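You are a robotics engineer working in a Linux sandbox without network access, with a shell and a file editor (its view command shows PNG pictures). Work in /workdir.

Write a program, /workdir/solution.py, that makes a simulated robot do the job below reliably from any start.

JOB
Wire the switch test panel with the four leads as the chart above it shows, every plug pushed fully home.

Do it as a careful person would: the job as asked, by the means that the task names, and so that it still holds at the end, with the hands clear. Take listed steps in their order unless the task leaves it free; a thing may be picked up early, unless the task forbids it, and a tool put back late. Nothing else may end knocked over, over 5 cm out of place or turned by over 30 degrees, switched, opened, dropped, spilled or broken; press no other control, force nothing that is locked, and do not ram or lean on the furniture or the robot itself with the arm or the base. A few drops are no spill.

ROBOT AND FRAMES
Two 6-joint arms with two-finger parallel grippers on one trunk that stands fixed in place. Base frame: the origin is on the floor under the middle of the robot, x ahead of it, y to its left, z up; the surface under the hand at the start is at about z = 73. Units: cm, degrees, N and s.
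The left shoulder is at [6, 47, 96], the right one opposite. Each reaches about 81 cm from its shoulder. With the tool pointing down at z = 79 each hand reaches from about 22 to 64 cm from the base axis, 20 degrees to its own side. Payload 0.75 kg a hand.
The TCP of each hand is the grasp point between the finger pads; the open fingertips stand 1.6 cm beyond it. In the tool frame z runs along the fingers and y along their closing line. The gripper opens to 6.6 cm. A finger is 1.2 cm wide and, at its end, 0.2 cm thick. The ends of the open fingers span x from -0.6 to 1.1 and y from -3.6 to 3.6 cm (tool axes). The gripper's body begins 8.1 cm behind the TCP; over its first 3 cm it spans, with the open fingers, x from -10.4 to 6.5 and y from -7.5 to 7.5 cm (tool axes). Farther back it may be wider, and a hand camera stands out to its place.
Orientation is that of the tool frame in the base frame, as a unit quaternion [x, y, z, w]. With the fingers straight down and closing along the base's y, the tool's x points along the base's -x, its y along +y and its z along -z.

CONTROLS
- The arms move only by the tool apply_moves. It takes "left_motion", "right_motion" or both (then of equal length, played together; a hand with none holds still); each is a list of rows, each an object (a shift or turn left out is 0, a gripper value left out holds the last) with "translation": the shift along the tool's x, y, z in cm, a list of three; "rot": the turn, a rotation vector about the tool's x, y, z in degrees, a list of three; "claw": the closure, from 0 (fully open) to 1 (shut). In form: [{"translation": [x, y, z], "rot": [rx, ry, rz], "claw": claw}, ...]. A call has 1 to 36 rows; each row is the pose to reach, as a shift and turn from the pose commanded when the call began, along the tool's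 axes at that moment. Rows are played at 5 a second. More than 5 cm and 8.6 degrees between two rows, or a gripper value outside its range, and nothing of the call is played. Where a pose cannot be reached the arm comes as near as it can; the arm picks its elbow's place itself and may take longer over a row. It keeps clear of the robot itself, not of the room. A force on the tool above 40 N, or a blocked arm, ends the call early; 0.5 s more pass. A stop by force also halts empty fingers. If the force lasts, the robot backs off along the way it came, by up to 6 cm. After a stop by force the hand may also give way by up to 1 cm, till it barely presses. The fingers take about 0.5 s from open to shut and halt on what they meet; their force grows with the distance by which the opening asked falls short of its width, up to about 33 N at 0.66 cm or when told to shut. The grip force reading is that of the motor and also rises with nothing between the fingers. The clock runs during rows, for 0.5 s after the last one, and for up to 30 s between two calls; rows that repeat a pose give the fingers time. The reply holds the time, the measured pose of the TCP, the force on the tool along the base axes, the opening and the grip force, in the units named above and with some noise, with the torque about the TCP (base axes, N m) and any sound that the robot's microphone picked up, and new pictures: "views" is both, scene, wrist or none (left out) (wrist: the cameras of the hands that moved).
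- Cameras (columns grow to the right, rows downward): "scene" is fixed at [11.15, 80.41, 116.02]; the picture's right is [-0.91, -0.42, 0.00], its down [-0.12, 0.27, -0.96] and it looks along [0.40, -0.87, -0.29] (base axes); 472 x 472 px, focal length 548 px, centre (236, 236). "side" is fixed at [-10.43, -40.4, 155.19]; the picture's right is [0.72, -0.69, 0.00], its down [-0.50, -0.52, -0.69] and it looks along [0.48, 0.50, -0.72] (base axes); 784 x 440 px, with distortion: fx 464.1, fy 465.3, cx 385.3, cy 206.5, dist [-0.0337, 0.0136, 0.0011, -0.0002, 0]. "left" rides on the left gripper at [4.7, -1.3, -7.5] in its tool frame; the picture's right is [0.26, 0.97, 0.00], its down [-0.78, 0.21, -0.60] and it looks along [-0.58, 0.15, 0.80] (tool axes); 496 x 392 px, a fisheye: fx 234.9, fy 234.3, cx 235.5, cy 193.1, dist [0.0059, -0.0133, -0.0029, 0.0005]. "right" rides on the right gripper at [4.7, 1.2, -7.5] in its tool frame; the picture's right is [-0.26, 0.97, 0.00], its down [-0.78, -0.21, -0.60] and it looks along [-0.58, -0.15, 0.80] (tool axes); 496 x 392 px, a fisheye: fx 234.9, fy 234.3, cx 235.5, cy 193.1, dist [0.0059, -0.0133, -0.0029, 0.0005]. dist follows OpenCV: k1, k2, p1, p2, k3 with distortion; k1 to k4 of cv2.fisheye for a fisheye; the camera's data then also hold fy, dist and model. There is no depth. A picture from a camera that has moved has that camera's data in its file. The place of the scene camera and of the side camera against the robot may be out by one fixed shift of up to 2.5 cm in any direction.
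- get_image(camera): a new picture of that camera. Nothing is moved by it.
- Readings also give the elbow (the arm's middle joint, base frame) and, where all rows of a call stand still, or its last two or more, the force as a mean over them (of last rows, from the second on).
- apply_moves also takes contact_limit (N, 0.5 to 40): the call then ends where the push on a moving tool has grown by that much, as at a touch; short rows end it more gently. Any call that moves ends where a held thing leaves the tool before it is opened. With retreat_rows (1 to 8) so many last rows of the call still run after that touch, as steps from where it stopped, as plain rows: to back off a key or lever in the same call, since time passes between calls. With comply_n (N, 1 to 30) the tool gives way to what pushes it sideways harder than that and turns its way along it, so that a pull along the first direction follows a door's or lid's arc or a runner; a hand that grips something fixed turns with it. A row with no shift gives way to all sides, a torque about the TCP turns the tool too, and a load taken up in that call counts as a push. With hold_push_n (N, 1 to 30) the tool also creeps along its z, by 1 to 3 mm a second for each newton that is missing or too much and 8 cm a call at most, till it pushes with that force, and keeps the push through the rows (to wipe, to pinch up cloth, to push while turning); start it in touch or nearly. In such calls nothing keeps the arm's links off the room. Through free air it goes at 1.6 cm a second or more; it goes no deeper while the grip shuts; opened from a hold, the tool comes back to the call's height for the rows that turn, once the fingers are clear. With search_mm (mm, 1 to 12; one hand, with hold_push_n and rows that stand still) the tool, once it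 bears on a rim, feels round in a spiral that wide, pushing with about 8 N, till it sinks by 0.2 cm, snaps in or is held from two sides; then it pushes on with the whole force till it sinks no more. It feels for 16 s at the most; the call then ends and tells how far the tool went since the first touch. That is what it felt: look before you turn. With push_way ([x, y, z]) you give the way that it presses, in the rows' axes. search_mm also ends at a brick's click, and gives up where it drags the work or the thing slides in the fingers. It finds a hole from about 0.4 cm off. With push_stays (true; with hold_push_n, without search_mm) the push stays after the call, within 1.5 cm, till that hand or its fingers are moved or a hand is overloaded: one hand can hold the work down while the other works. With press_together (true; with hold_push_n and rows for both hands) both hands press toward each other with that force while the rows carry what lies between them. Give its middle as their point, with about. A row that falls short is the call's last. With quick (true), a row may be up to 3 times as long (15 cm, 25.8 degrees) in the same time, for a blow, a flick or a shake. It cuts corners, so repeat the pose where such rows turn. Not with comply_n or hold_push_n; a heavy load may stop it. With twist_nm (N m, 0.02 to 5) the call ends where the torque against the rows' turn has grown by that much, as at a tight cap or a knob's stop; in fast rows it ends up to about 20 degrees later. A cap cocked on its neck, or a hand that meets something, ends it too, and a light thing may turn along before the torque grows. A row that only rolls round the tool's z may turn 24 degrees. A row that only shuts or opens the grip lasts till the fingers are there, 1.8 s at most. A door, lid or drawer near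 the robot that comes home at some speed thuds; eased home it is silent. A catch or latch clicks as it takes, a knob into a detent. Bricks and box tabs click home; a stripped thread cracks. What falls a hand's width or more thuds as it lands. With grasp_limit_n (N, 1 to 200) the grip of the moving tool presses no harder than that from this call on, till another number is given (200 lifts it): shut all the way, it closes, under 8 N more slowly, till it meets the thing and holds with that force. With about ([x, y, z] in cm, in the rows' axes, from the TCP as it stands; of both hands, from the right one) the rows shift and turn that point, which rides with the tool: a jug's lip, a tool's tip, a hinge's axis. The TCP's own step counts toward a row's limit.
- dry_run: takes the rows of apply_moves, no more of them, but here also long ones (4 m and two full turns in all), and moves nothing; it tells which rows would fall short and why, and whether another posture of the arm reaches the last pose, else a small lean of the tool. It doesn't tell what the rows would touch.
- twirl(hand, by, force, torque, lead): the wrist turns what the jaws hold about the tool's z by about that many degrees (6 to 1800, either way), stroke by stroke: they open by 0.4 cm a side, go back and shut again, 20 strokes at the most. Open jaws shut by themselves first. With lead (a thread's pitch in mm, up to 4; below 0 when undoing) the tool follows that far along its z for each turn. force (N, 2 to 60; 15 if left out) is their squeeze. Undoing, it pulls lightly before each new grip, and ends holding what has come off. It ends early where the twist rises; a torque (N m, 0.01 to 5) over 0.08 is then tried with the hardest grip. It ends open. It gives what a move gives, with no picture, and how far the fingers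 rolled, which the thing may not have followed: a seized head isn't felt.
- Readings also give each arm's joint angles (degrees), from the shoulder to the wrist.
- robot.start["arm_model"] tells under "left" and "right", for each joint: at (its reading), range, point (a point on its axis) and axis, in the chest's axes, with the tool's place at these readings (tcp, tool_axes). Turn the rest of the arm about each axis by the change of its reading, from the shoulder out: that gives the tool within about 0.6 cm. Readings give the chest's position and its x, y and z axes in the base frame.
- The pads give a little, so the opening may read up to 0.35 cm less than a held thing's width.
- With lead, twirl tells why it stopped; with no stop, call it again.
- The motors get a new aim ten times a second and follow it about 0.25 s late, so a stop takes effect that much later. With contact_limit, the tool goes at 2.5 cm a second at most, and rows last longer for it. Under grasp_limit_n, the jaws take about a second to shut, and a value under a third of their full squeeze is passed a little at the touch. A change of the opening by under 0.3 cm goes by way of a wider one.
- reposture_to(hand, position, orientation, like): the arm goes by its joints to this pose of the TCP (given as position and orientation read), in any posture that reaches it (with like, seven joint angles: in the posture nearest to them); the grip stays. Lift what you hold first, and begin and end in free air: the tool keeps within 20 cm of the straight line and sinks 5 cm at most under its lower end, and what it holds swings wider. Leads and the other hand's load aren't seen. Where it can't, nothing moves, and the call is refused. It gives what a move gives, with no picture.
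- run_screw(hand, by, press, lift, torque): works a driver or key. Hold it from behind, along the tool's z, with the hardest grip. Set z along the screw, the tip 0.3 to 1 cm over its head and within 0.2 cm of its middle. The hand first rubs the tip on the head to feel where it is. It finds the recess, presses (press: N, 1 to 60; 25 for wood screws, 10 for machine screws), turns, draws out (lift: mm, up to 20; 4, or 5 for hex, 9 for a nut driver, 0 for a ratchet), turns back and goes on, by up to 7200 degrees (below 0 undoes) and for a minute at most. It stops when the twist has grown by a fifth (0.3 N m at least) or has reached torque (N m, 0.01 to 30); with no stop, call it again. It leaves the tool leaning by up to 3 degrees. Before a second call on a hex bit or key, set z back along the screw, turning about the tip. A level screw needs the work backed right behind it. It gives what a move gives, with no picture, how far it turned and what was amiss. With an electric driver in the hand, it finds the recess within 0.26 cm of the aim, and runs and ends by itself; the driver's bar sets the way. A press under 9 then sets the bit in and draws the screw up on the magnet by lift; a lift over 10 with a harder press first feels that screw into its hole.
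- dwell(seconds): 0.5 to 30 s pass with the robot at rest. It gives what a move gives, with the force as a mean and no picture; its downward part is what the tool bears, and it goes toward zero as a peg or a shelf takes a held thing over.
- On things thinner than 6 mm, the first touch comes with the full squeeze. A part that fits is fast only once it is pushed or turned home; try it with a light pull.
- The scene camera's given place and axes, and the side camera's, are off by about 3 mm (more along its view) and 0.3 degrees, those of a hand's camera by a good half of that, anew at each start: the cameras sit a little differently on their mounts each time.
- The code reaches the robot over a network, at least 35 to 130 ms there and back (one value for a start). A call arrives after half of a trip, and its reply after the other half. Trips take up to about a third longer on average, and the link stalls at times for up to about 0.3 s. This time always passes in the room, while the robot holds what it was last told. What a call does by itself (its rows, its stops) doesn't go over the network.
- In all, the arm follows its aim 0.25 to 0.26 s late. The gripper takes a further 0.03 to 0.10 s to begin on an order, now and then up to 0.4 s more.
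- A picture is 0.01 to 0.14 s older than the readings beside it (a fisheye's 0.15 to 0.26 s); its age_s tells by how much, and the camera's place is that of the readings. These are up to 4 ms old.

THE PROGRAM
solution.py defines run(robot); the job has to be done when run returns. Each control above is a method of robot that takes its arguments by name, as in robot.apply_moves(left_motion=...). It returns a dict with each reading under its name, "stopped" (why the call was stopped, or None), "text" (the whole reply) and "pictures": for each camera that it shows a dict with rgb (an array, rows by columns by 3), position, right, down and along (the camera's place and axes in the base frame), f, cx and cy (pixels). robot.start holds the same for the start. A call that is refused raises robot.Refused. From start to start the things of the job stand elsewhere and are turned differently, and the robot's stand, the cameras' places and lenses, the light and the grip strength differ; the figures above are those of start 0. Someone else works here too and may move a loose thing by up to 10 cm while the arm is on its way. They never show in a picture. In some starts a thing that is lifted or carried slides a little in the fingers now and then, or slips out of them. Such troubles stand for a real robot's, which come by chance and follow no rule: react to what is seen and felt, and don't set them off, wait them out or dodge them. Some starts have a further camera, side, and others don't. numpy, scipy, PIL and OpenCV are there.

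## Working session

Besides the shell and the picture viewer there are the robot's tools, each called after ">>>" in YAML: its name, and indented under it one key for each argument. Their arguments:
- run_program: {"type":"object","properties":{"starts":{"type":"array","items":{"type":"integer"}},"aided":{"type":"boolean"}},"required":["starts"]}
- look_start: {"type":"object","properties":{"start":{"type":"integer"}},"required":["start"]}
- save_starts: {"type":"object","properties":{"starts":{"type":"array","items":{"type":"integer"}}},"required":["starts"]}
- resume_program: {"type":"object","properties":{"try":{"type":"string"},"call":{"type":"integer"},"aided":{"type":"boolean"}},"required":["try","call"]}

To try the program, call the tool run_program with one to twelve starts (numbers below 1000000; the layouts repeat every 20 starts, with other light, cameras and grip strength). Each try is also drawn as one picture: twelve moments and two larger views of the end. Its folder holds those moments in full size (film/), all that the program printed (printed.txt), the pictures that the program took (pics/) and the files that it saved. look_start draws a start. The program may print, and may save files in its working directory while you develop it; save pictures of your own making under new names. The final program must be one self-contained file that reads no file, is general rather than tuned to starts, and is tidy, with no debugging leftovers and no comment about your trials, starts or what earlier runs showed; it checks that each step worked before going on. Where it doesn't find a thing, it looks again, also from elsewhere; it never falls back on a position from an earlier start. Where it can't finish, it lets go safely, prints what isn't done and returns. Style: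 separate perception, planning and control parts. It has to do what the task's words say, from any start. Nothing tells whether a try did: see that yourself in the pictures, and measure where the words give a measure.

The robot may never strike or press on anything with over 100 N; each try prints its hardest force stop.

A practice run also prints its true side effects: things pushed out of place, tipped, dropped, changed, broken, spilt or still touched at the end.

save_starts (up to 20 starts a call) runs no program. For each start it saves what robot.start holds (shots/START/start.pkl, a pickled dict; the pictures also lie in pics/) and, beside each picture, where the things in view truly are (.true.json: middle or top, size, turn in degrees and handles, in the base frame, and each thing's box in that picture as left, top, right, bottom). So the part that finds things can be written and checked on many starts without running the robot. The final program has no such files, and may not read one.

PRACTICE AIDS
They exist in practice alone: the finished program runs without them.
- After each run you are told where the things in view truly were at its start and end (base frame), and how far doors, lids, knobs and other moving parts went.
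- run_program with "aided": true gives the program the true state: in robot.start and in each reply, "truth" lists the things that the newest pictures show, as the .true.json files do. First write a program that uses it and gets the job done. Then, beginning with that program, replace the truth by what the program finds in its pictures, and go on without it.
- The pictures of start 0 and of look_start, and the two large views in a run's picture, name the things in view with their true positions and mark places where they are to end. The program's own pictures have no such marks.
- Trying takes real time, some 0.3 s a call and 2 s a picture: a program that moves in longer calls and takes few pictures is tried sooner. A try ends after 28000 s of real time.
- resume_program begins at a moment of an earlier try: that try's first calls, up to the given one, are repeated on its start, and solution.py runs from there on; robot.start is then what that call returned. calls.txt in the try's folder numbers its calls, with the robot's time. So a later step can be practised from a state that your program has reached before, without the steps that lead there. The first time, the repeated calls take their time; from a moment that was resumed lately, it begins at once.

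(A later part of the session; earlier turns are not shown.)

```bash
cd /workdir && cat src/31_room.py; cat tmp/hook.py; cat tmp/sh.py tmp/rp.py tmp/sim.py tmp/cross.py
```

```text
# ======================================================================================
# Planning: keeping clear of things
# ======================================================================================

# Boxes in the panel frame: the panel, two switches, the lamp, chart and wall, and the next workplace.
FIXTURES = np.array([[(0.0, -30.0, 0.0), (10.0, 30.0, 16.9)],
                     [(-2.2, 6.2, 9.0), (0.0, 13.8, 16.3)], [(-2.2, -13.8, 9.0), (0.0, -6.2, 16.3)],
                     [(-2.6, -27.2, 10.3), (0.0, -22.8, 14.8)], [(8.0, -99.0, 0.0), (99.0, 99.0, 99.0)],
                     [(-99.0, 47.0, 0.0), (99.0, 99.0, 5.0)], [(-8.0, 45.0, 0.0), (99.0, 99.0, 30.0)]])
# The robot's own deck, in the base frame.
DECK = np.array([[(-99.0, -99.0, 0.0), (17.5, 99.0, 83.5)]])
PLUG_BALLS = np.array([(1.0, 0.0, 0.0, 0.35), (-0.5, 0.0, 0.0, 0.75), (-1.25, 0.0, 0.0, 0.75), (-2.0, 0.0, 0.0, 0.75),
                       (-2.7, 0.0, 0.0, 0.75), (-3.7, 0.0, 0.0, 0.5)])
CABLE_SPAN, CARRYING_HEIGHT = 25.0, 20.0


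def hand_balls(opening):
    """Balls (x, y, z, radius) in the tool frame that cover the hand."""
    finger = np.array([(-0.1, 0.15, 1.4, 0.25), (0.65, 0.15, 1.4, 0.25), (0.25, 0.2, 0.5, 0.7), (0.25, 0.6, -1.0, 1.2),
                       (0.25, 1.2, -2.8, 1.6), (-0.6, 1.8, -4.7, 1.7), (1.1, 1.8, -4.7, 1.7)]) + [0.0, opening / 2.0, 0.0, 0.0]
    half = np.vstack([finger, [(0.0, 3.0, -8.7, 2.1), (0.0, 6.0, -8.7, 2.1), (5.0, 1.3, -8.2, 1.7),
                               (-9.4, 1.3, -11.3, 1.8), (-7.2, 1.3, -12.4, 1.8)]])
    body = [(0.0, 0.0, -8.7, 2.1), (-0.8, 0.0, -12.0, 3.6), (-0.5, 0.0, -16.0, 4.0), (0.0, 0.0, -20.0, 4.0)]
    return np.vstack([half, half * [1.0, -1.0, 1.0, 1.0], body])


def placed_balls(pose, balls):
    return np.column_stack([pose.out(balls[:, :3]), balls[:, 3]])


def arm_balls(model, q, balls):
    """The balls that ride with the tool, and some along the forearm, at a posture."""
    elbow, wrist, tool = model.links(q)
    forearm = wrist + np.linspace(0.2, 1.0, 5)[:, None] * (elbow - wrist)
    return np.vstack([placed_balls(tool, balls), np.column_stack([forearm, np.full(len(forearm), 4.0)])])


def box_distance(points, boxes):
    beyond = np.maximum(boxes[:, 0] - points[..., None, :], points[..., None, :] - boxes[:, 1])
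    return (np.linalg.norm(np.maximum(beyond, 0.0), axis=-1) + np.minimum(beyond.max(axis=-1), 0.0)).min(axis=-1)


class Router:
    """Finds ways for one arm that keep clear of the fixtures and of the balls `others`.

    With a plug in the hand (`hold`: its pose in the tool frame) they also keep it upright and, if its
    lead is tied to `anchor`, within the cable's span of that.
    """

    def __init__(self, model, others, opening, hold=None, anchor=None):
        self.model, self.others, self.hold, self.anchor = model, others, hold, anchor
        self.balls = hand_balls(opening)
        if hold is not None:
            self.balls = np.vstack([self.balls, placed_balls(hold, PLUG_BALLS)])

    def clearance(self, path):
        """For each posture, the room to the nearest thing and to the bench."""
        balls = np.array([arm_balls(self.model, q, self.balls) for q in path])
        points = balls[..., :3]
        room = np.minimum(box_distance(points, FIXTURES), box_distance(self.model.base.into(points), DECK))
        apart = np.linalg.norm(points[..., None, :] - self.others[:, :3], axis=-1) - self.others[:, 3]
        room = np.minimum(room, apart.min(axis=-1, initial=np.inf))
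        return (room - balls[..., 3]).min(axis=1), (points[..., 2] - balls[..., 3]).min(axis=1)

    def postures(self, tool, slack=JOINT_MARGIN):
        return [q for q in self.model.postures(tool) if self.model.slack(q) > slack]

    def can_stand(self, tool):
        """The postures for a tool pose that leave room all round."""
        return [q for q in self.postures(tool, JOINT_MARGIN + 3.0) if self.clearance([q])[0][0] > 0.7]

    def close_way(self, q, tool, margin=0.25):
        """The straight way to a pose near the work, or None."""
        path = self.model.line(q, tool)
        if path is None:
            return None
        room = self.clearance([q] + path)[0]
        return path if room[1:].min() > min(margin, room[0] - 0.1) else None

    def _safe(self, path):
        room, height = self.clearance(path)
        if room.min() < min(2.0, room[0] - 0.2, room[-1] - 0.2) or height.min() < min(4.0, height[0] - 0.2, height[-1] - 0.2):
            return False
        if self.hold is None:
            return True
        plugs = [self.model.tool(q) @ self.hold for q in path]
        if min(plug.R[2, 2] for plug in plugs) < min(0.6, plugs[0].R[2, 2] - 0.1, plugs[-1].R[2, 2] - 0.1):
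            return False
        spans = [0.0 if self.anchor is None else np.linalg.norm(plug.out(CABLE_ROOT) - self.anchor) for plug in plugs]
        return max(spans) < max(CABLE_SPAN, spans[0] + 0.5)

    def _leg(self, a, b):
        line = self.model.line(a, self.model.tool(b))
        smooth = line is not None and np.abs(line[-1] - b).max() < 1.0 and np.abs(np.diff([a] + line, axis=0)).max() < 9.0
        if smooth and self._safe([a] + line):
            return line
        swing = self.model.swing(a, b)
        return swing if swing is not None and min(map(self.model.slack, swing)) > 0.5 and self._safe([a] + swing) else None

    def _clearings(self, q):
        """Postures above and behind q, where the hand has more room."""
        tool = self.model.tool(q)
        lines = (self.model.line(q, tool.shifted(shift)) for shift in ([0, 0, 4], [-4, 0, 3], [-8, 0, 8], [-14, 0, 14]))
        return [line[-1] for line in lines if line is not None]

    def _length(self, chain):
        return sum(np.linalg.norm((b - a) * [1.0, 1.0, 1.0, 0.3, 0.3, 0.3]) + 3.0 for a, b in zip(chain, chain[1:]))

    def far_way(self, q, goals):
        """The shortest safe way from q to one of the postures `goals`, or None."""
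        if len(goals) == 1 and (direct := self._leg(q, goals[0])) is not None:
            return direct
        firsts = [[q]] + [[q, via] for via in self._clearings(q)]
        lasts = [last for goal in goals for last in [[goal]] + [[via, goal] for via in self._clearings(goal)]]
        legs = {}
        for chain in sorted((first + last for first in firsts for last in lasts), key=self._length):
            path = []
            for a, b in zip(chain, chain[1:]):
                key = (id(a), id(b))
                if key not in legs:
                    legs[key] = self._leg(a, b)
                if legs[key] is None:
                    break
                path += legs[key]
            else:
                return path
        return None

    def _aloft(self, q, height, tether):
        """The posture with the held plug raised from q to `height`, or as far as a cable from `tether` lets it."""
        tool = self.model.tool(q)
        root = (tool @ self.hold).out(CABLE_ROOT)
        back = min(-6.0 - (tool @ self.hold).out(PIN_TIP)[0], 0.0)
        span = np.linalg.norm((root + [back, 0.0, 0.0] - tether)[:2])
        rise = min(height, tether[2] + np.sqrt(max((CABLE_SPAN - 1.0) ** 2 - span ** 2, 0.0))) - root[2]
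        line = self.model.line(q, tool.shifted([back, 0.0, rise])) if rise > 2.0 else [q]
        return line and line[-1]

    def lofty_way(self, q, goal, tether):
        """A way for the held plug that lifts its cable over what lies between: up, across and down."""
        travel = np.linalg.norm((self.model.tool(goal).p - self.model.tool(q).p)[:2])
        for share in (1.0, 0.75, 0.5):
            vias = [self._aloft(end, share * min(6.0 + 0.7 * travel, CARRYING_HEIGHT), tether) for end in (q, goal)]
            if all(via is not None for via in vias):
                legs = [self._leg(a, b) for a, b in zip([q] + vias, vias + [goal])]
                if all(legs):
                    return sum(legs, [])
        return self.far_way(q, [goal])




# ---------------- development logging ----------------
import pickle,time,traceback,os
np.set_printoptions(precision=2,suppress=True,linewidth=200)
LOG=[]; NOTES=open('notes.txt','w'); TAG=['start']; JOB=[]; T0=time.time()
def note(*a): print('[%d]'%(len(LOG)),*a,file=NOTES,flush=True)
def rv(R): return Rotation.from_matrix(R).as_rotvec(degrees=True)
class Spy:
    def __init__(s,robot): s._r=robot; s.start=robot.start; s.Refused=robot.Refused
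    def apply_moves(s,**kw):
        r=s._r.apply_moves(**kw); side='left' if 'left_motion' in kw else 'right'
        LOG.append(dict(tag=TAG[0],side=side,truth=r.get('truth'),F=r[side+'_wrist_force'],w=r[side+'_width'],n=len(LOG)+1))
        extra=[l for l in r['text'].split('\n') if not l.startswith(('left_','right_','chest','clock','left joints','right joints','stops so far'))]
        if extra: note('   !',extra)
        return r
    def __getattr__(s,name): return getattr(s._r,name)
def wrapm(owner,name,before=None,after=None):
    f=owner[name] if isinstance(owner,dict) else getattr(owner,name)
    def g(*a,**k):
        if before: before(*a,**k)
        r=f(*a,**k)
        if after: after(r,*a,**k)
        return r
    if isinstance(owner,dict): owner[name]=g
    else: setattr(owner,name,g)
def tr(h,colour):
    T=Pose([round(h.calibration.state[0]/5)*5,round((h.calibration.state[1]-2)/5)*5+2,73])
    return [(T.into(t['centre']).round(2).tolist(),round(wrap(t['yaw']+90)),t['tilt']) for t in h.reply.get('truth') or [] if t['name']==colour+' plug']
CUR=[None]
def looked(v,h):
    P=lambda p:None if p is None else (p.p.copy(),p.R.copy())
    LOG[-1].update(pic=h.reply['pictures'][h.side],pose=P(v.pose),mount=P(h.mount),mat=h.mat,hold=P(h.load and h.load.hold),taken=P(h.load and h.load.taken),fix=(h.fix.dots,h.fix.lines,h.fix.score),colour=CUR[0],filled=set(h.scene.filled),partner=h.partner.balls(),q=h.q.copy(),state=h.calibration.state.copy())
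    if not h.fix.good() and TAG[0]!='take': note('   poor fix',TAG[0],h.fix.dots,h.fix.lines,round(h.fix.score))
    if h.load is not None:
        B=h.held(); t=min(tr(h,CUR[0]),key=lambda t:np.linalg.norm(t[0]-B.p),default=None)
        note('   inhand',h.load.taken.step_to(h.load.hold)[[0,2,4]],'tip',B.out([1.4,0,0]),*(['true-mid',t[0]-B.out([-1.4,0,0]),t[1:]] if t else []))
wrapm(Hand,'look',after=looked)
def settag(t): return lambda *a,**k: TAG.__setitem__(0,t)
G=globals()
SNAP=[]
def scene_note(r,j,*a,**k):
    s=j.scene
    note('SCENE t=%d sim=%d'%(time.time()-T0,max(h.reply['clock'] for h in j.hands.values())),len(s.views),'views',sorted(s.filled),s.proud or '',' '.join(c+':'+' '.join('(%.1f,%.1f,%.1f,%.0f|%.2f)'%(*p.middle,p.yaw,p.score) for p in ps) for c,ps in s.loose.items() if ps))
    LOG[-1].update(scene=dict(wiring=s.wiring,filled=set(s.filled),loose={c:[(p.pose.p,p.pose.R,p.covariance,p.score) for p in ps] for c,ps in s.loose.items()},nviews=len(s.views),models={k:(lambda m:(m.base.p,m.base.R,m.offsets,m.tip.p,m.tip.R))(h.model()) for k,h in j.hands.items()}))
    if j.hands['left'].reply['clock']>SIMLIMIT: raise RuntimeError('time limit')
wrapm(Job,'survey',settag('survey'),scene_note)
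def planned(m,p):
    if m is None: return note('MOVE none')
    CUR[0]=m.colour; z=m.grip.tool.R[:,2]
    note('MOVE t=%d'%(time.time()-T0),m.colour,m.plug.middle[:2],round(m.plug.yaw),m.grip.side,'tilt',round(np.degrees(np.arctan2(z[0],-z[2]))),'rev' if m.grip.tool.R[1,1]<0 else '','open',m.grip.opening,'FOULED'*int(m.grip.fouled),'CABLE'*m.grip.by_cable,'cost %.1f'%m.cost,'->',m.socket if m.spot is None else (m.spot.out(PLUG_MIDDLE)[:2],round(yaw_of(m.spot.R[:,0]))))
wrapm(Planner,'next_move',after=planned)
wrapm(G,'take',settag('take'),lambda r,h,m: note('  took',h.opening,m.grip.tool.inverse().step_to(h.load.taken)[[0,2,4]]))
wrapm(G,'follow_plug',after=lambda r,v,c,p: note('   plug',r.middle,round(r.yaw,1),round(r.score,2),round(fit_score(v,v.maps[c],r.pose),2)))
wrapm(G,'lay_down',settag('lay'))
wrapm(G,'plug_in',settag('in'))
wrapm(G,'push_again',lambda *a: (note('AGAIN',a[1:4]),CUR.__setitem__(0,a[1]),settag('again')()))
wrapm(G,'press_home',lambda *a: (note('  PRESS',a[1:]),TRACE.clear()))
TRACE=[]
def sent(r,h,*a,**k):
    if 'out of reach' in h.reply['text']: note('   short',r,h.lag())
    LOG[-1].update(tool=(h.tool.p,h.tool.R),cmd=(h.command.p,h.command.R))
    if getattr(h,'load',None) is not None and TAG[0] in('in','again'): TRACE.append(h.held().out(PIN_TIP))
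wrapm(Arm,'send',after=sent)
def trace(name,home):
    note('   '+name,' '.join('%.2f/%.2f/%.2f'%(t[0],*(t-home.p)[1:]) for t in TRACE).replace('0.','.')); TRACE.clear()
wrapm(G,'line_up',lambda *a: TRACE.__delitem__(slice(0,-1)),lambda r,h,home: trace('lined',home))
wrapm(G,'push',after=lambda r,h,home,c: (trace('pushed',home),note('  PUSH',r,'roll',rv(home.R)[0].round(),'q',h.q.round())))
wrapm(G,'put_back',lambda *a: (note('SETBACK',sys.exc_info()[1],'' if sys.exc_info()[0] is Setback else traceback.format_exc()),settag('recover')()))
wrapm(G,'withdraw',lambda *a: note('  withdraw',sys.exc_info()[1]))
import sys
SIMLIMIT=2600
_run=run
def run(robot):
    try: _run(Spy(robot))
    except Exception: note(traceback.format_exc()); print(traceback.format_exc()[-400:])
    finally: note('END t=%d'%(time.time()-T0)); pickle.dump(LOG,open('log.pkl','wb'))
import pickle,sys
from lib import *
from show import grid
def logof(run): return pickle.load(open(f'/workdir/runs/{run}/log.pkl','rb'))
def view(e):
    v=View(e['pic']); mask_own_hand(v,Pose(*e['mount']),e['w']); v.pose=Pose(*e['pose']); mask_balls(v,e['partner']+[0,0,0,.8]); v.maps=colour_maps(v,e['mat']); return v
if __name__=='__main__':
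    L=logof(sys.argv[1]); ims=[]
    for n in map(int,sys.argv[2].split(',')):
        e=[e for e in L if e['n']<=n and 'pic' in e][-1]; im=e['pic']['rgb'][::-1,::-1,::-1].copy(); cv2.putText(im,'%d %s'%(e['n'],e['tag']),(5,20),0,.6,(0,0,255),1); ims.append(im)
    grid(ims,int(sys.argv[3]),'/workdir/tmp/z.png',float(sys.argv[4]))
from sh import *
import time
np.set_printoptions(precision=2,suppress=True,linewidth=200)
def restore(run,n,L=None):
    L=L or logof(run); e=[e for e in L[:n] if 'scene' in e][-1]; s=e['scene']
    sc=Scene(); sc.wiring=s['wiring']; sc.filled=set(s['filled']); sc.served=set(s['filled'])
    sc.loose={c:[Sighting(Pose(p,R),cov,score) for p,R,cov,score in ps] for c,ps in s['loose'].items()}
    sc.views=[view(x) for x in [x for x in L[:e['n']] if 'pic' in x][-s['nviews']:]]
    st=pickle.load(open('/workdir/shots/0/start.pkl','rb'))
    models={side:Kinematics(st['arm_model'][side],np.array(st['chest position'])).placed(Pose(m[0],m[1]),m[2],Pose(m[3],m[4])) for side,m in s['models'].items()}
    return sc,models
def desc(m):
    if m is None: return 'none'
    z=m.grip.tool.R[:,2]
    return ' '.join(map(str,(m.colour,m.plug.middle[:2],round(m.plug.yaw),m.grip.side,'tilt',round(np.degrees(np.arctan2(z[0],-z[2]))),'rev' if m.grip.tool.R[1,1]<0 else '','open',m.grip.opening,'FOULED'*int(m.grip.fouled),'CABLE'*m.grip.by_cable,'cost %.1f'%m.cost,'->',m.socket if m.spot is None else (m.spot.out(PLUG_MIDDLE)[:2],round(yaw_of(m.spot.R[:,0]))))))
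if __name__=='__main__':
    for a in sys.argv[1:]:
        run,n=a.split(':'); sc,models=restore(run,int(n)); P=Planner(models,sc,[])
        print(a,sorted(sc.filled))
        for c,ps in sc.loose.items():
            for p in ps:
                gs=P.grips(c,p,CARRYING_GRIPS)
                print('  ',c,p.middle,round(p.yaw),[(g.side[0],round(np.degrees(np.arctan2(g.tool.R[0,2],-g.tool.R[2,2]))),'rev'*int(g.tool.R[1,1]<0),g.opening,'F'*int(g.fouled)) for g in gs],'spots',np.isfinite(P.spot_costs(c,p)).sum())
        t=time.time(); print('  ',desc(P.next_move()),round(time.time()-t,1))
import lib
from rp import *
LAY=pickle.load(open('layouts.pkl','rb'))
COL={'red':(40,40,220),'yellow':(0,200,230),'blue':(220,90,30),'black':(0,0,0)}
S=3.4
def px(x,y): return (int((47-y)*S),int((3-x)*S))
def dense(p): return np.vstack([a+np.linspace(0,1,12)[:,None]*(b-a) for a,b in zip(p,p[1:])])
def draw(sc,P,text):
    im=np.full((int(43*S),int(85*S),3),225,np.uint8)
    cv2.rectangle(im,px(3,30),px(0,-30),(150,150,150),-1); cv2.line(im,px(17.5-P[0],47),px(17.5-P[0],-40),(90,90,90),1)
    for c in COLOURS:
        cv2.polylines(im,[np.array([px(*p) for p in sc.cables([c])])],False,COL[c],1)
        for e in sc.ends(c): cv2.line(im,px(*e.p[:2]),px(*e.out([-3.6,0,0])[:2]),COL[c],4)
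    cv2.putText(im,text,(3,im.shape[0]-4),0,.38,(0,0,0),1); return im
def fake_plan(sc):
    out={}
    for c in COLOURS:
        im=np.zeros(PLAN.shape[:2],np.float32); cv2.polylines(im,[((sc.cables([c])-PLAN[0,0,:2])[:,::-1]/PLAN_CELL).astype(int)],False,1.0,2)
        for e in sc.ends(c): cv2.polylines(im,[((e.out([(0,0,0),(-3.6,0,0)])-PLAN[0,0])[:,1::-1]/PLAN_CELL).astype(int)],False,1.0,6)
        out[c]=im
    return out
def simulate(k,sc=None,models=None):
    P,T=LAY[k%20]; st=pickle.load(open('/workdir/shots/0/start.pkl','rb'))
    if sc is None:
        models={side:Kinematics(st['arm_model'][side],np.array(st['chest position'])).placed(Pose([P[0],P[1],73]).inverse(),np.zeros(6),Pose()) for side in SIDES}
        sc=Scene(); sc.wiring=dict(red=[0,1],yellow=[2,4],blue=[3,5],black=[6,7])
        for c in COLOURS:
            sc.loose[c]=[Sighting(lying_plug(np.r_[np.array(t['centre'][:2])-P[:2],PLUG_HALF]-0.2*heading(t['yaw']+90.0),t['yaw']+90.0),np.eye(6),1) for t in T if t['name']==c+' plug']
    lib.plan_maps=lambda views: fake_plan(sc)
    Reach.fouled=lambda self,colour,tool,opening: gaps_to(tool.out([0.3,0,0.8]),dense(sc.cables([c for c in COLOURS if c!=colour])))<0.25*opening
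    hist=[]; ims=[draw(sc,P,'%d P=%d,%d'%(k,*P[:2]))]; t0=time.time()
    while len(sc.filled)<8 and len(hist)<24:
        m=Planner(models,sc,hist).next_move()
        if m is None: print(k,'DEAD END'); break
        m.worked=True; hist.append(m)
        other=sc.ends(m.colour,without=m.plug)[0]
        mates=[p for p in sc.loose[m.colour] if p is not m.plug]
        new=Pose(SOCKETS[m.socket]) if m.spot is None else m.spot
        sc.loose[m.colour]=[] if m.spot is None else [Sighting(new,np.eye(6),1)]
        if m.spot is None: sc.filled.add(m.socket)
        before=Lay.between(m.plug.pose,other); after=before.moved(new.out([PLUG_MIDDLE]),yaw_of([new.R[:,0]]),not mates)
        m.flags='T'*int(before.twists(after)[0]); drag=np.linalg.norm(after.mate_middle-before.mate_middle)
        if drag>1: m.flags+='d%d'%drag
        if mates and any(sc.in_loop(c,after.mate_middle)[0] for c in COLOURS if not sc.free_sockets(c)): m.flags+='L'
        if m.spot is not None and gaps_to(after.cable()[0],sc.cables([c for c in COLOURS if c!=m.colour and sc.free_sockets(c)])).min()<1.5: m.flags+='X'
        for p in mates: sc.loose[m.colour].append(Sighting(lying_plug(after.mate_middle[0],after.mate_yaw[0]),np.eye(6),1))
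        ims.append(draw(sc,P,'%s %s %.1f %s'%(m.colour,m.grip.side,m.cost,'F'*int(m.grip.fouled)+'C'*m.grip.by_cable)))
    print(k,len(hist),'moves %.0fs'%(time.time()-t0),' '.join(m.colour[::2][:3]+m.grip.side[0].upper()+('F'*int(m.grip.fouled))+('C'*m.grip.by_cable)+('>%d'%m.socket if m.spot is None else '(%d,%d,%d)'%(*m.spot.out(PLUG_MIDDLE)[:2].round(),round(yaw_of(m.spot.R[:,0]))))+':%.0f'%m.cost+m.flags for m in hist),flush=True)
    return ims
if __name__=='__main__':
    for k in map(int,sys.argv[1].split(',')): grid(simulate(k),5,'sim%d.png'%k,1.0)
from sh import *
import itertools,time
def passes_over(views):
    """{(top, under): points}"""
    found={}
    for view in views:
        pixels=view.pixels(PLAN-0.1*UP)
        near=(np.linalg.norm(PLAN-view.pose.p,axis=-1)<min(36.0,2.2*view.pose.p[2]))&(PLAN[...,0]<-2.5)
        plan={c:sample(view.maps[c]*view.clear,pixels) for c in COLOURS}
        plan['black']=cv2.morphologyEx(plan['black'],cv2.MORPH_OPEN,np.ones((2,2),np.uint8))
        wide={c:cv2.dilate(plan[c],np.ones((2,2),np.uint8)) for c in COLOURS}
        for top,under in itertools.permutations(COLOURS,2):
            close=cv2.dilate(plan[under],np.ones((13,13),np.uint8))>0.4
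            mask=near&close&(plan[top]>0.5)&(plan[under]<0.3)
            spots=PLAN[mask]
            if len(spots)==0: continue
            ways=heading(np.arange(0.0,180.0,7.5))
            best=np.zeros(len(spots))
            for gap in (0.5,0.9,1.4):
                steps=np.outer([1,-1],gap+np.array([0.0,0.5,1.0,1.5])).ravel()
                pts=spots[:,None,None]+ways[:,None]*steps[:,None]
                best=np.maximum(best,on_plan(wide[under],pts).min(axis=2).max(axis=1))
            best=np.minimum(best,plan[top][mask]-wide[under][mask])
            for p,b in zip(spots,best):
                if b>0.3: found.setdefault((top,under),[]).append((p,b,id(view)))
    return found
COL={'red':(40,40,220),'yellow':(0,200,230),'blue':(220,90,30),'black':(0,0,0)}
def comp(vs):
    pts=PLAN[10:,:400]+[0,0,-0.2]
    tot=0;W=1e-9
    for v in vs:
        px=v.pixels(pts); w=sample(v.clear,px)/np.linalg.norm(pts-v.pose.p,axis=-1)**12*1e15
        tot=tot+w[...,None]*sample(v.image,px); W=W+w
    return (tot/W[...,None]).clip(0,255).astype(np.uint8)[::-1,::-1,::-1].copy()
def clusters(items):
    out=[]
    for p,b,v in sorted(items,key=lambda t:-t[1]):
        for c in out:
            if np.linalg.norm(c[0]-p)<2.5: c[2]+=1; c[3].add(v); break
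        else: out.append([p,b,1,{v}])
    return out
def summary(f):
    return '; '.join('%s/%s '%k+' '.join('(%.0f,%.0f|%.2f,%d,%dv)'%(*c[0][:2],c[1],c[2],len(c[3])) for c in clusters(v)) for k,v in f.items())
def surveys(name):
    L=logof(name)
    for e in [e for e in L if 'scene' in e]:
        yield e,(lambda e=e:[view(x) for x in [x for x in L if 'pic' in x and x['n']<=e['n']][-e['scene']['nviews']:]])
if __name__=='__main__':
    import glob
    runs=sorted(sum([glob.glob('/workdir/runs/%s*'%a) for a in sys.argv[1].split(',')],[]),key=lambda r:(int(r.split('start')[1])%20,r))
    for run in runs:
        name=run.split('/')[-1]
        for e,vs in surveys(name):
            vs=vs(); t=time.time(); f=passes_over(vs); print(name,'L%d'%(int(name.split('start')[1])%20),e['n'],summary(f),'%.1fs'%(time.time()-t),flush=True)
            if len(sys.argv)<3: break
```

```bash
cd /workdir/tmp && cat firsts.py seq.py; ls ../runs | tr '\n' ' '; cp lib.py lib_018.py
```

```text
import sys,glob
from sh import *
ims=[]
runs=sorted(sum([glob.glob('/workdir/runs/%s*'%a) for a in sys.argv[1].split(',')],[]),key=lambda r:(int(r.split('start')[1])%20,r))
for run in runs:
    name=run.split('/')[-1]
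    try:
        L=logof(name); e=[e for e in L if 'scene' in e][0]
        pics=[x for x in L if 'pic' in x and x['n']<=e['n']][-e['scene']['nviews']:]
        vs=[view(x) for x in pics]
    except Exception as ex: print(name,ex); continue
    pts=PLAN[10:,:400]+[0,0,-0.2]
    tot=0;W=1e-9
    for v in vs:
        px=v.pixels(pts); w=sample(v.clear,px)/np.linalg.norm(pts-v.pose.p,axis=-1)**12*1e15
        tot=tot+w[...,None]*sample(v.image,px); W=W+w
    im=(tot/W[...,None]).clip(0,255).astype(np.uint8)[::-1,::-1,::-1].copy()
    cv2.putText(im,name+' L%d'%(int(name.split('start')[1])%20),(5,190),0,.6,(255,255,255),1); ims.append(im)
grid(ims,5,'z.png',0.98)
import sys,glob
from sh import *
ims=[]; name=sys.argv[1]; L=logof(name)
a,b=map(int,sys.argv[2:4])
for e in [e for e in L if 'scene' in e and a<=e['n']<=b]:
    pics=[x for x in L if 'pic' in x and x['n']<=e['n']][-e['scene']['nviews']:]
    vs=[view(x) for x in pics]
    pts=PLAN[10:,:400]+[0,0,-0.2]
    tot=0;W=1e-9
    for v in vs:
        px=v.pixels(pts); w=sample(v.clear,px)/np.linalg.norm(pts-v.pose.p,axis=-1)**12*1e15
        tot=tot+w[...,None]*sample(v.image,px); W=W+w
    im=(tot/W[...,None]).clip(0,255).astype(np.uint8)[::-1,::-1,::-1].copy()
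    cv2.putText(im,str(e['n']),(5,190),0,.5,(255,255,255),1); ims.append(im)
grid(ims,3,'z.png',1.55)
002_start0 003_start0 004_start1 004_start13 004_start15 005_start13 006_start13 007_start13 008_start13 009_start14 010_start20 010_start21 010_start22 010_start23 010_start24 010_start25 010_start26 010_start27 010_start28 010_start29 011_start24 012_start21 012_start22 012_start29 013_start30 013_start31 013_start32 013_start33 014_start43 014_start44 014_start46 014_start51 015_start51 016_start48 016_start50 016_start56 016_start61 017_start40 017_start42 017_start47 017_start49 017_start52 017_start53 017_start63 017_start71 018_start45 018_start54 018_start55 018_start57 018_start58 018_start59 018_start60 018_start64 018_start66 018_start67 018_start69 018_start73 019_start66 020_start66 021_start66 
```

```bash
cd /workdir && cat src/21_plugs.py
```

```text
# ======================================================================================
# Perception: the plugs
# ======================================================================================

MAT_POINTS = np.array([(x, y, 0.0) for x in np.arange(-24.0, -0.9, 1.0) for y in np.arange(-32.0, 32.1, 1.0)])


def ramp(values, low, high):
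    return np.clip((values - low) / (high - low), 0.0, 1.0)


def mat_colour(view):
    """The mat's colour in this picture, which stands for the light and the camera's cast; None if unseen."""
    pixels = view.pixels(MAT_POINTS)
    seen = sample(view.clear, pixels) > 0.99
    return np.median(sample(view.image, pixels[seen]), axis=0) if seen.sum() > 20 else None


def colour_maps(view, mat):
    """For each lead's colour, how much each pixel looks like it (0 to 1)."""
    light = cv2.GaussianBlur(view.image, (0, 0), 0.5) / mat.astype(np.float32) + 0.03
    total = light.sum(axis=2)
    red, green, blue = np.moveaxis(light / total[..., None], 2, 0)
    maps = {"red": ramp(red - green, 0.1, 0.42) * ramp(green - blue, 0.17, 0.1),
            "yellow": ramp(green - blue, 0.07, 0.2) * ramp(red - green, 0.34, 0.24),
            "blue": ramp(blue - red, 0.03, 0.17)}
    small = np.where(view.clear > 0.0, np.clip(total * 40.0, 0.0, 255.0), 110.0).astype(np.uint8)[::4, ::4]
    around = cv2.resize(cv2.medianBlur(small, 21), total.shape[::-1]) / 40.0 + 0.05
    warmth = cv2.GaussianBlur(red - blue, (0, 0), 0.7)
    grey = ramp(warmth, 0.0, 0.07) * ramp(warmth, 0.18, 0.12)
    darkness = ramp(total / np.minimum(around, 3.6), 0.62 + 0.36 * grey, 0.32 + 0.3 * grey)
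    maps["black"] = darkness * ramp(cv2.dilate(sum(maps.values()), np.ones((3, 3), np.uint8)), 0.7, 0.2)
    return {colour: image.astype(np.float32) for colour, image in maps.items()}


def plug_outline(view, plug):
    """Points of the plug frame on the outline of body and neck, their pixels and outward normals."""
    solids = (PLUG_BODY, PLUG_NECK, PLUG_TAIL, PLUG_PIN)
    corners = [view.pixels(plug.out(solid)) for solid in solids]
    hulls = [cv2.convexHull(c.astype(np.float32), returnPoints=False).ravel() for c in corners]
    rims = [c[hull] for c, hull in zip(corners, hulls)]
    edges = [np.roll(rim, -1, axis=0) - rim for rim in rims]
    outward = [unit(edge + 1e-9)[:, ::-1] * [1.0, -1.0] for edge in edges]
    points, normals = [], []
    for index, count in ((0, 48), (1, 14)):
        ends = np.r_[0.0, np.cumsum(np.linalg.norm(edges[index], axis=1))]
        places = np.interp((np.arange(count) + 0.5) / count * ends[-1], ends, np.arange(len(ends)))
        first, share = places.astype(int), (places % 1.0)[:, None]
        rim = solids[index][hulls[index]]
        found = rim[first] * (1.0 - share) + np.roll(rim, -1, axis=0)[first] * share
        pixels, free = view.pixels(plug.out(found)), np.ones(count, bool)
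        for other in set(range(len(solids))) - {index}:
            free &= ((pixels[:, None] - rims[other]) * outward[other]).sum(axis=2).max(axis=1) > 0.5
        points.append(found[free])
        normals.append(outward[index][first[free]])
    points = np.vstack(points)
    return points, view.pixels(plug.out(points)), np.vstack(normals)


def pixels_per_cm(view, point):
    return view.focal[0] / np.linalg.norm(point - view.pose.p)


def likeness(view, image, plug, shifts):
    """How well the plug's shape, moved by each of `shifts` (pixels), lies on a colour map."""
    points, pixels, normals = plug_outline(view, plug)
    margin = 0.8 + 0.15 * pixels_per_cm(view, plug.p)
    rim = pixels + shifts[:, None]
    inner, outer = rim - margin * normals, rim + margin * normals
    clear = sample(view.clear, inner) * sample(view.clear, outer)
    fall = clear * (sample(image, inner) - sample(image, outer))
    axis = np.diff(view.pixels(plug.out([(-PLUG_LENGTH, 0.0, 0.0), (0.0, 0.0, 0.0)])), axis=0)[0]
    left = normals @ [-axis[1], axis[0]] > 0.0
    flanks = [fall[:, half].sum(axis=1) / (0.7 * clear[:, half].sum(axis=1) + 0.3 * half.sum() + 1e-6)
              for half in (left, ~left)]

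    def cover(xs, ys=(0.0,)):
        places = plug.out([[(x, y, 0.0) for y in ys] for x in xs])
        at = view.pixels(places) + shifts[:, None, None]
        seen = sample(view.clear, at) * (places[..., 0] < -0.5)
        return (seen * sample(image, at) + 0.4 * (1.0 - seen)).max(axis=2).mean(axis=1)

    core = cover([-0.5, -1.1, -1.8, -2.5, -3.3, -3.8])
    cable = cover([-4.4, -4.9, -5.4, -5.9], [-0.4, -0.2, 0.0, 0.2, 0.4]) - cover([2.0, 2.4, 2.8], [-0.2, 0.0, 0.2])
    return 0.3 * np.minimum(*flanks) + 0.3 * np.mean(flanks, axis=0) + 0.25 * core + 0.15 * cable


def fit_score(view, image, plug):
    return float(likeness(view, image, plug, np.zeros((1, 2)))[0])


def shift_grid(reach, count):
    steps = np.linspace(-reach, reach, count)
    return np.array(list(itertools.product(steps, steps)))


def lying_plug(middle, yaw):
    return Pose(middle - about_z(yaw) @ PLUG_MIDDLE, about_z(yaw))


def flat(plug):
    return lying_plug(np.r_[plug.out(PLUG_MIDDLE)[:2], PLUG_HALF], yaw_of(plug.R[:, 0]))


def resting(plug):
    """A lying plug's pose rid of the fit's noise: flat on the mat unless it clearly is propped up."""
    lift = max(plug.out(PLUG_MIDDLE)[2] - PLUG_HALF - 0.1, 0.0)
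    pitch = -np.degrees(np.arcsin(plug.R[2, 0])) * ramp(lift, 0.05, 0.3)
    return flat(plug).shifted(lift * UP) @ Pose(PLUG_MIDDLE, about_y(pitch)) @ Pose(-PLUG_MIDDLE)


@dataclass
class Sighting:
    """A plug's pose, its covariance in the plug's own axes, and how well the picture bears it out."""
    pose: Pose
    covariance: np.ndarray
    score: float = 0.0

    @property
    def middle(self):
        return self.pose.out(PLUG_MIDDLE)

    @property
    def yaw(self):
        return yaw_of(self.pose.R[:, 0])


def fit_plug(view, image, guess, covariance, reaches=(0.45, 0.3, 0.2, 0.15)):
    """Refine a guessed plug pose, known to within `covariance`, on the edges of its colour map."""
    prior, step, scale = np.linalg.inv(covariance), np.zeros(6), pixels_per_cm(view, guess.p)
    for reach in reaches:
        points, pixels, normals = plug_outline(view, guess.nudged(step))
        half = int(2.0 * max(reach * scale, 1.5)) + 4
        offsets = np.arange(-half, half + 1) / 2.0
        strip = pixels[:, None] + offsets[:, None] * normals[:, None]
        profile, clear = sample(image, strip), sample(view.clear, strip) > 0.99
        fall = (profile[:, :-6] - profile[:, 6:]) * (clear[:, :-6] & clear[:, 6:])
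        best = 1 + np.argmax(fall[:, 1:-1] / (1.0 + 0.5 * (offsets[4:-4] / offsets[-4]) ** 2), axis=1)
        rows = np.arange(len(best))
        window = np.clip(best[:, None] + np.arange(-1, 7), 0, 2 * half - 1)
        drop = np.maximum(-np.diff(profile, axis=1) * (clear[:, 1:] & clear[:, :-1]), 0.0)[rows[:, None], window] + 1e-6
        edge = pixels + ((drop * (offsets[window] + 0.25)).sum(axis=1) / drop.sum(axis=1))[:, None] * normals
        strength = ramp(fall[rows, best], 0.15, 0.55)
        tolerance = 0.4 + 0.2 * reach * scale
        for _ in range(4):
            errors = np.array([((view.pixels(guess.nudged(step + 1e-3 * e).out(points)) - edge) * normals).sum(axis=1)
                               for e in np.vstack([np.zeros(6), np.eye(6)])])
            error, slope = errors[0], (errors[1:] - errors[0]).T / 1e-3
            agreement = strength / (1.0 + (error / tolerance) ** 2)
            weight = agreement / (1.5 * tolerance) ** 2
            information = slope.T @ (weight[:, None] * slope) + prior
            step = step - np.linalg.solve(information, slope.T @ (weight * error) + prior @ step)
    seen = clear[:, half - 3] & clear[:, half + 3]
    return Sighting(guess.nudged(step), np.linalg.inv(information), agreement[seen].sum() / max(seen.sum(), 8))


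def lying_spread(slide, yaw):
    """How a plug on the mat may differ from a guess: along and across the mat, and a little off it."""
    return np.diag([slide, slide, 0.2, 3.0, 4.0, yaw]) ** 2


def drift(cm, degrees):
    """What to add to a lying plug's covariance from one picture to the next."""
    return np.diag([cm, cm, 0.03, degrees, degrees, degrees]) ** 2


def plug_at(view, image, middle):
    """The lying plug that best explains a blob of colour."""
    centre, shifts = view.pixels(middle), shift_grid(1.0 * pixels_per_cm(view, middle), 9)
    trials = [(likeness(view, image, lying_plug(middle, yaw), shifts), yaw) for yaw in range(0, 360, 15)]
    scores, yaw = max(trials, key=lambda trial: trial[0].max())
    guess = lying_plug(view.on_level(centre + shifts[np.argmax(scores)], middle[2]), yaw)
    sighting = fit_plug(view, image, guess, lying_spread(0.6, 15.0))
    sighting.score = fit_score(view, image, sighting.pose)
    return sighting


PLAN_CELL = 0.2
PLAN = np.stack(np.meshgrid(np.arange(-42.0, -0.3, PLAN_CELL), np.arange(-34.6, 48.0, PLAN_CELL), [PLUG_HALF],
                            indexing="ij"), axis=-1)[:, :, 0]


def find_plugs(view, image, most=5):
    """All plugs of one colour map that lie on the bench in front of the panel, the likeliest first."""
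    pixels = view.pixels(PLAN)
    near = np.linalg.norm(PLAN - view.pose.p, axis=-1) < min(48.0, 3.2 * view.pose.p[2])
    plan = sample(image * view.clear, pixels) * near
    blobs = cv2.GaussianBlur(plan, (0, 0), 0.45 / PLAN_CELL) - cv2.GaussianBlur(plan, (0, 0), 2.0 / PLAN_CELL)
    blobs = cv2.GaussianBlur(blobs, (0, 0), 0.3 / PLAN_CELL)
    rows, columns = np.nonzero((blobs == ndimage.maximum_filter(blobs, int(2.2 / PLAN_CELL))) & (blobs > 0.27))
    order = np.argsort(-blobs[rows, columns])[:most]
    found = []
    for sighting in sorted((plug_at(view, image, middle) for middle in PLAN[rows, columns][order]), key=lambda s: -s.score):
        if sighting.score > 0.45 and all(np.linalg.norm(sighting.middle - other.middle) > 1.2 for other in found):
            found.append(sighting)
    return found
```

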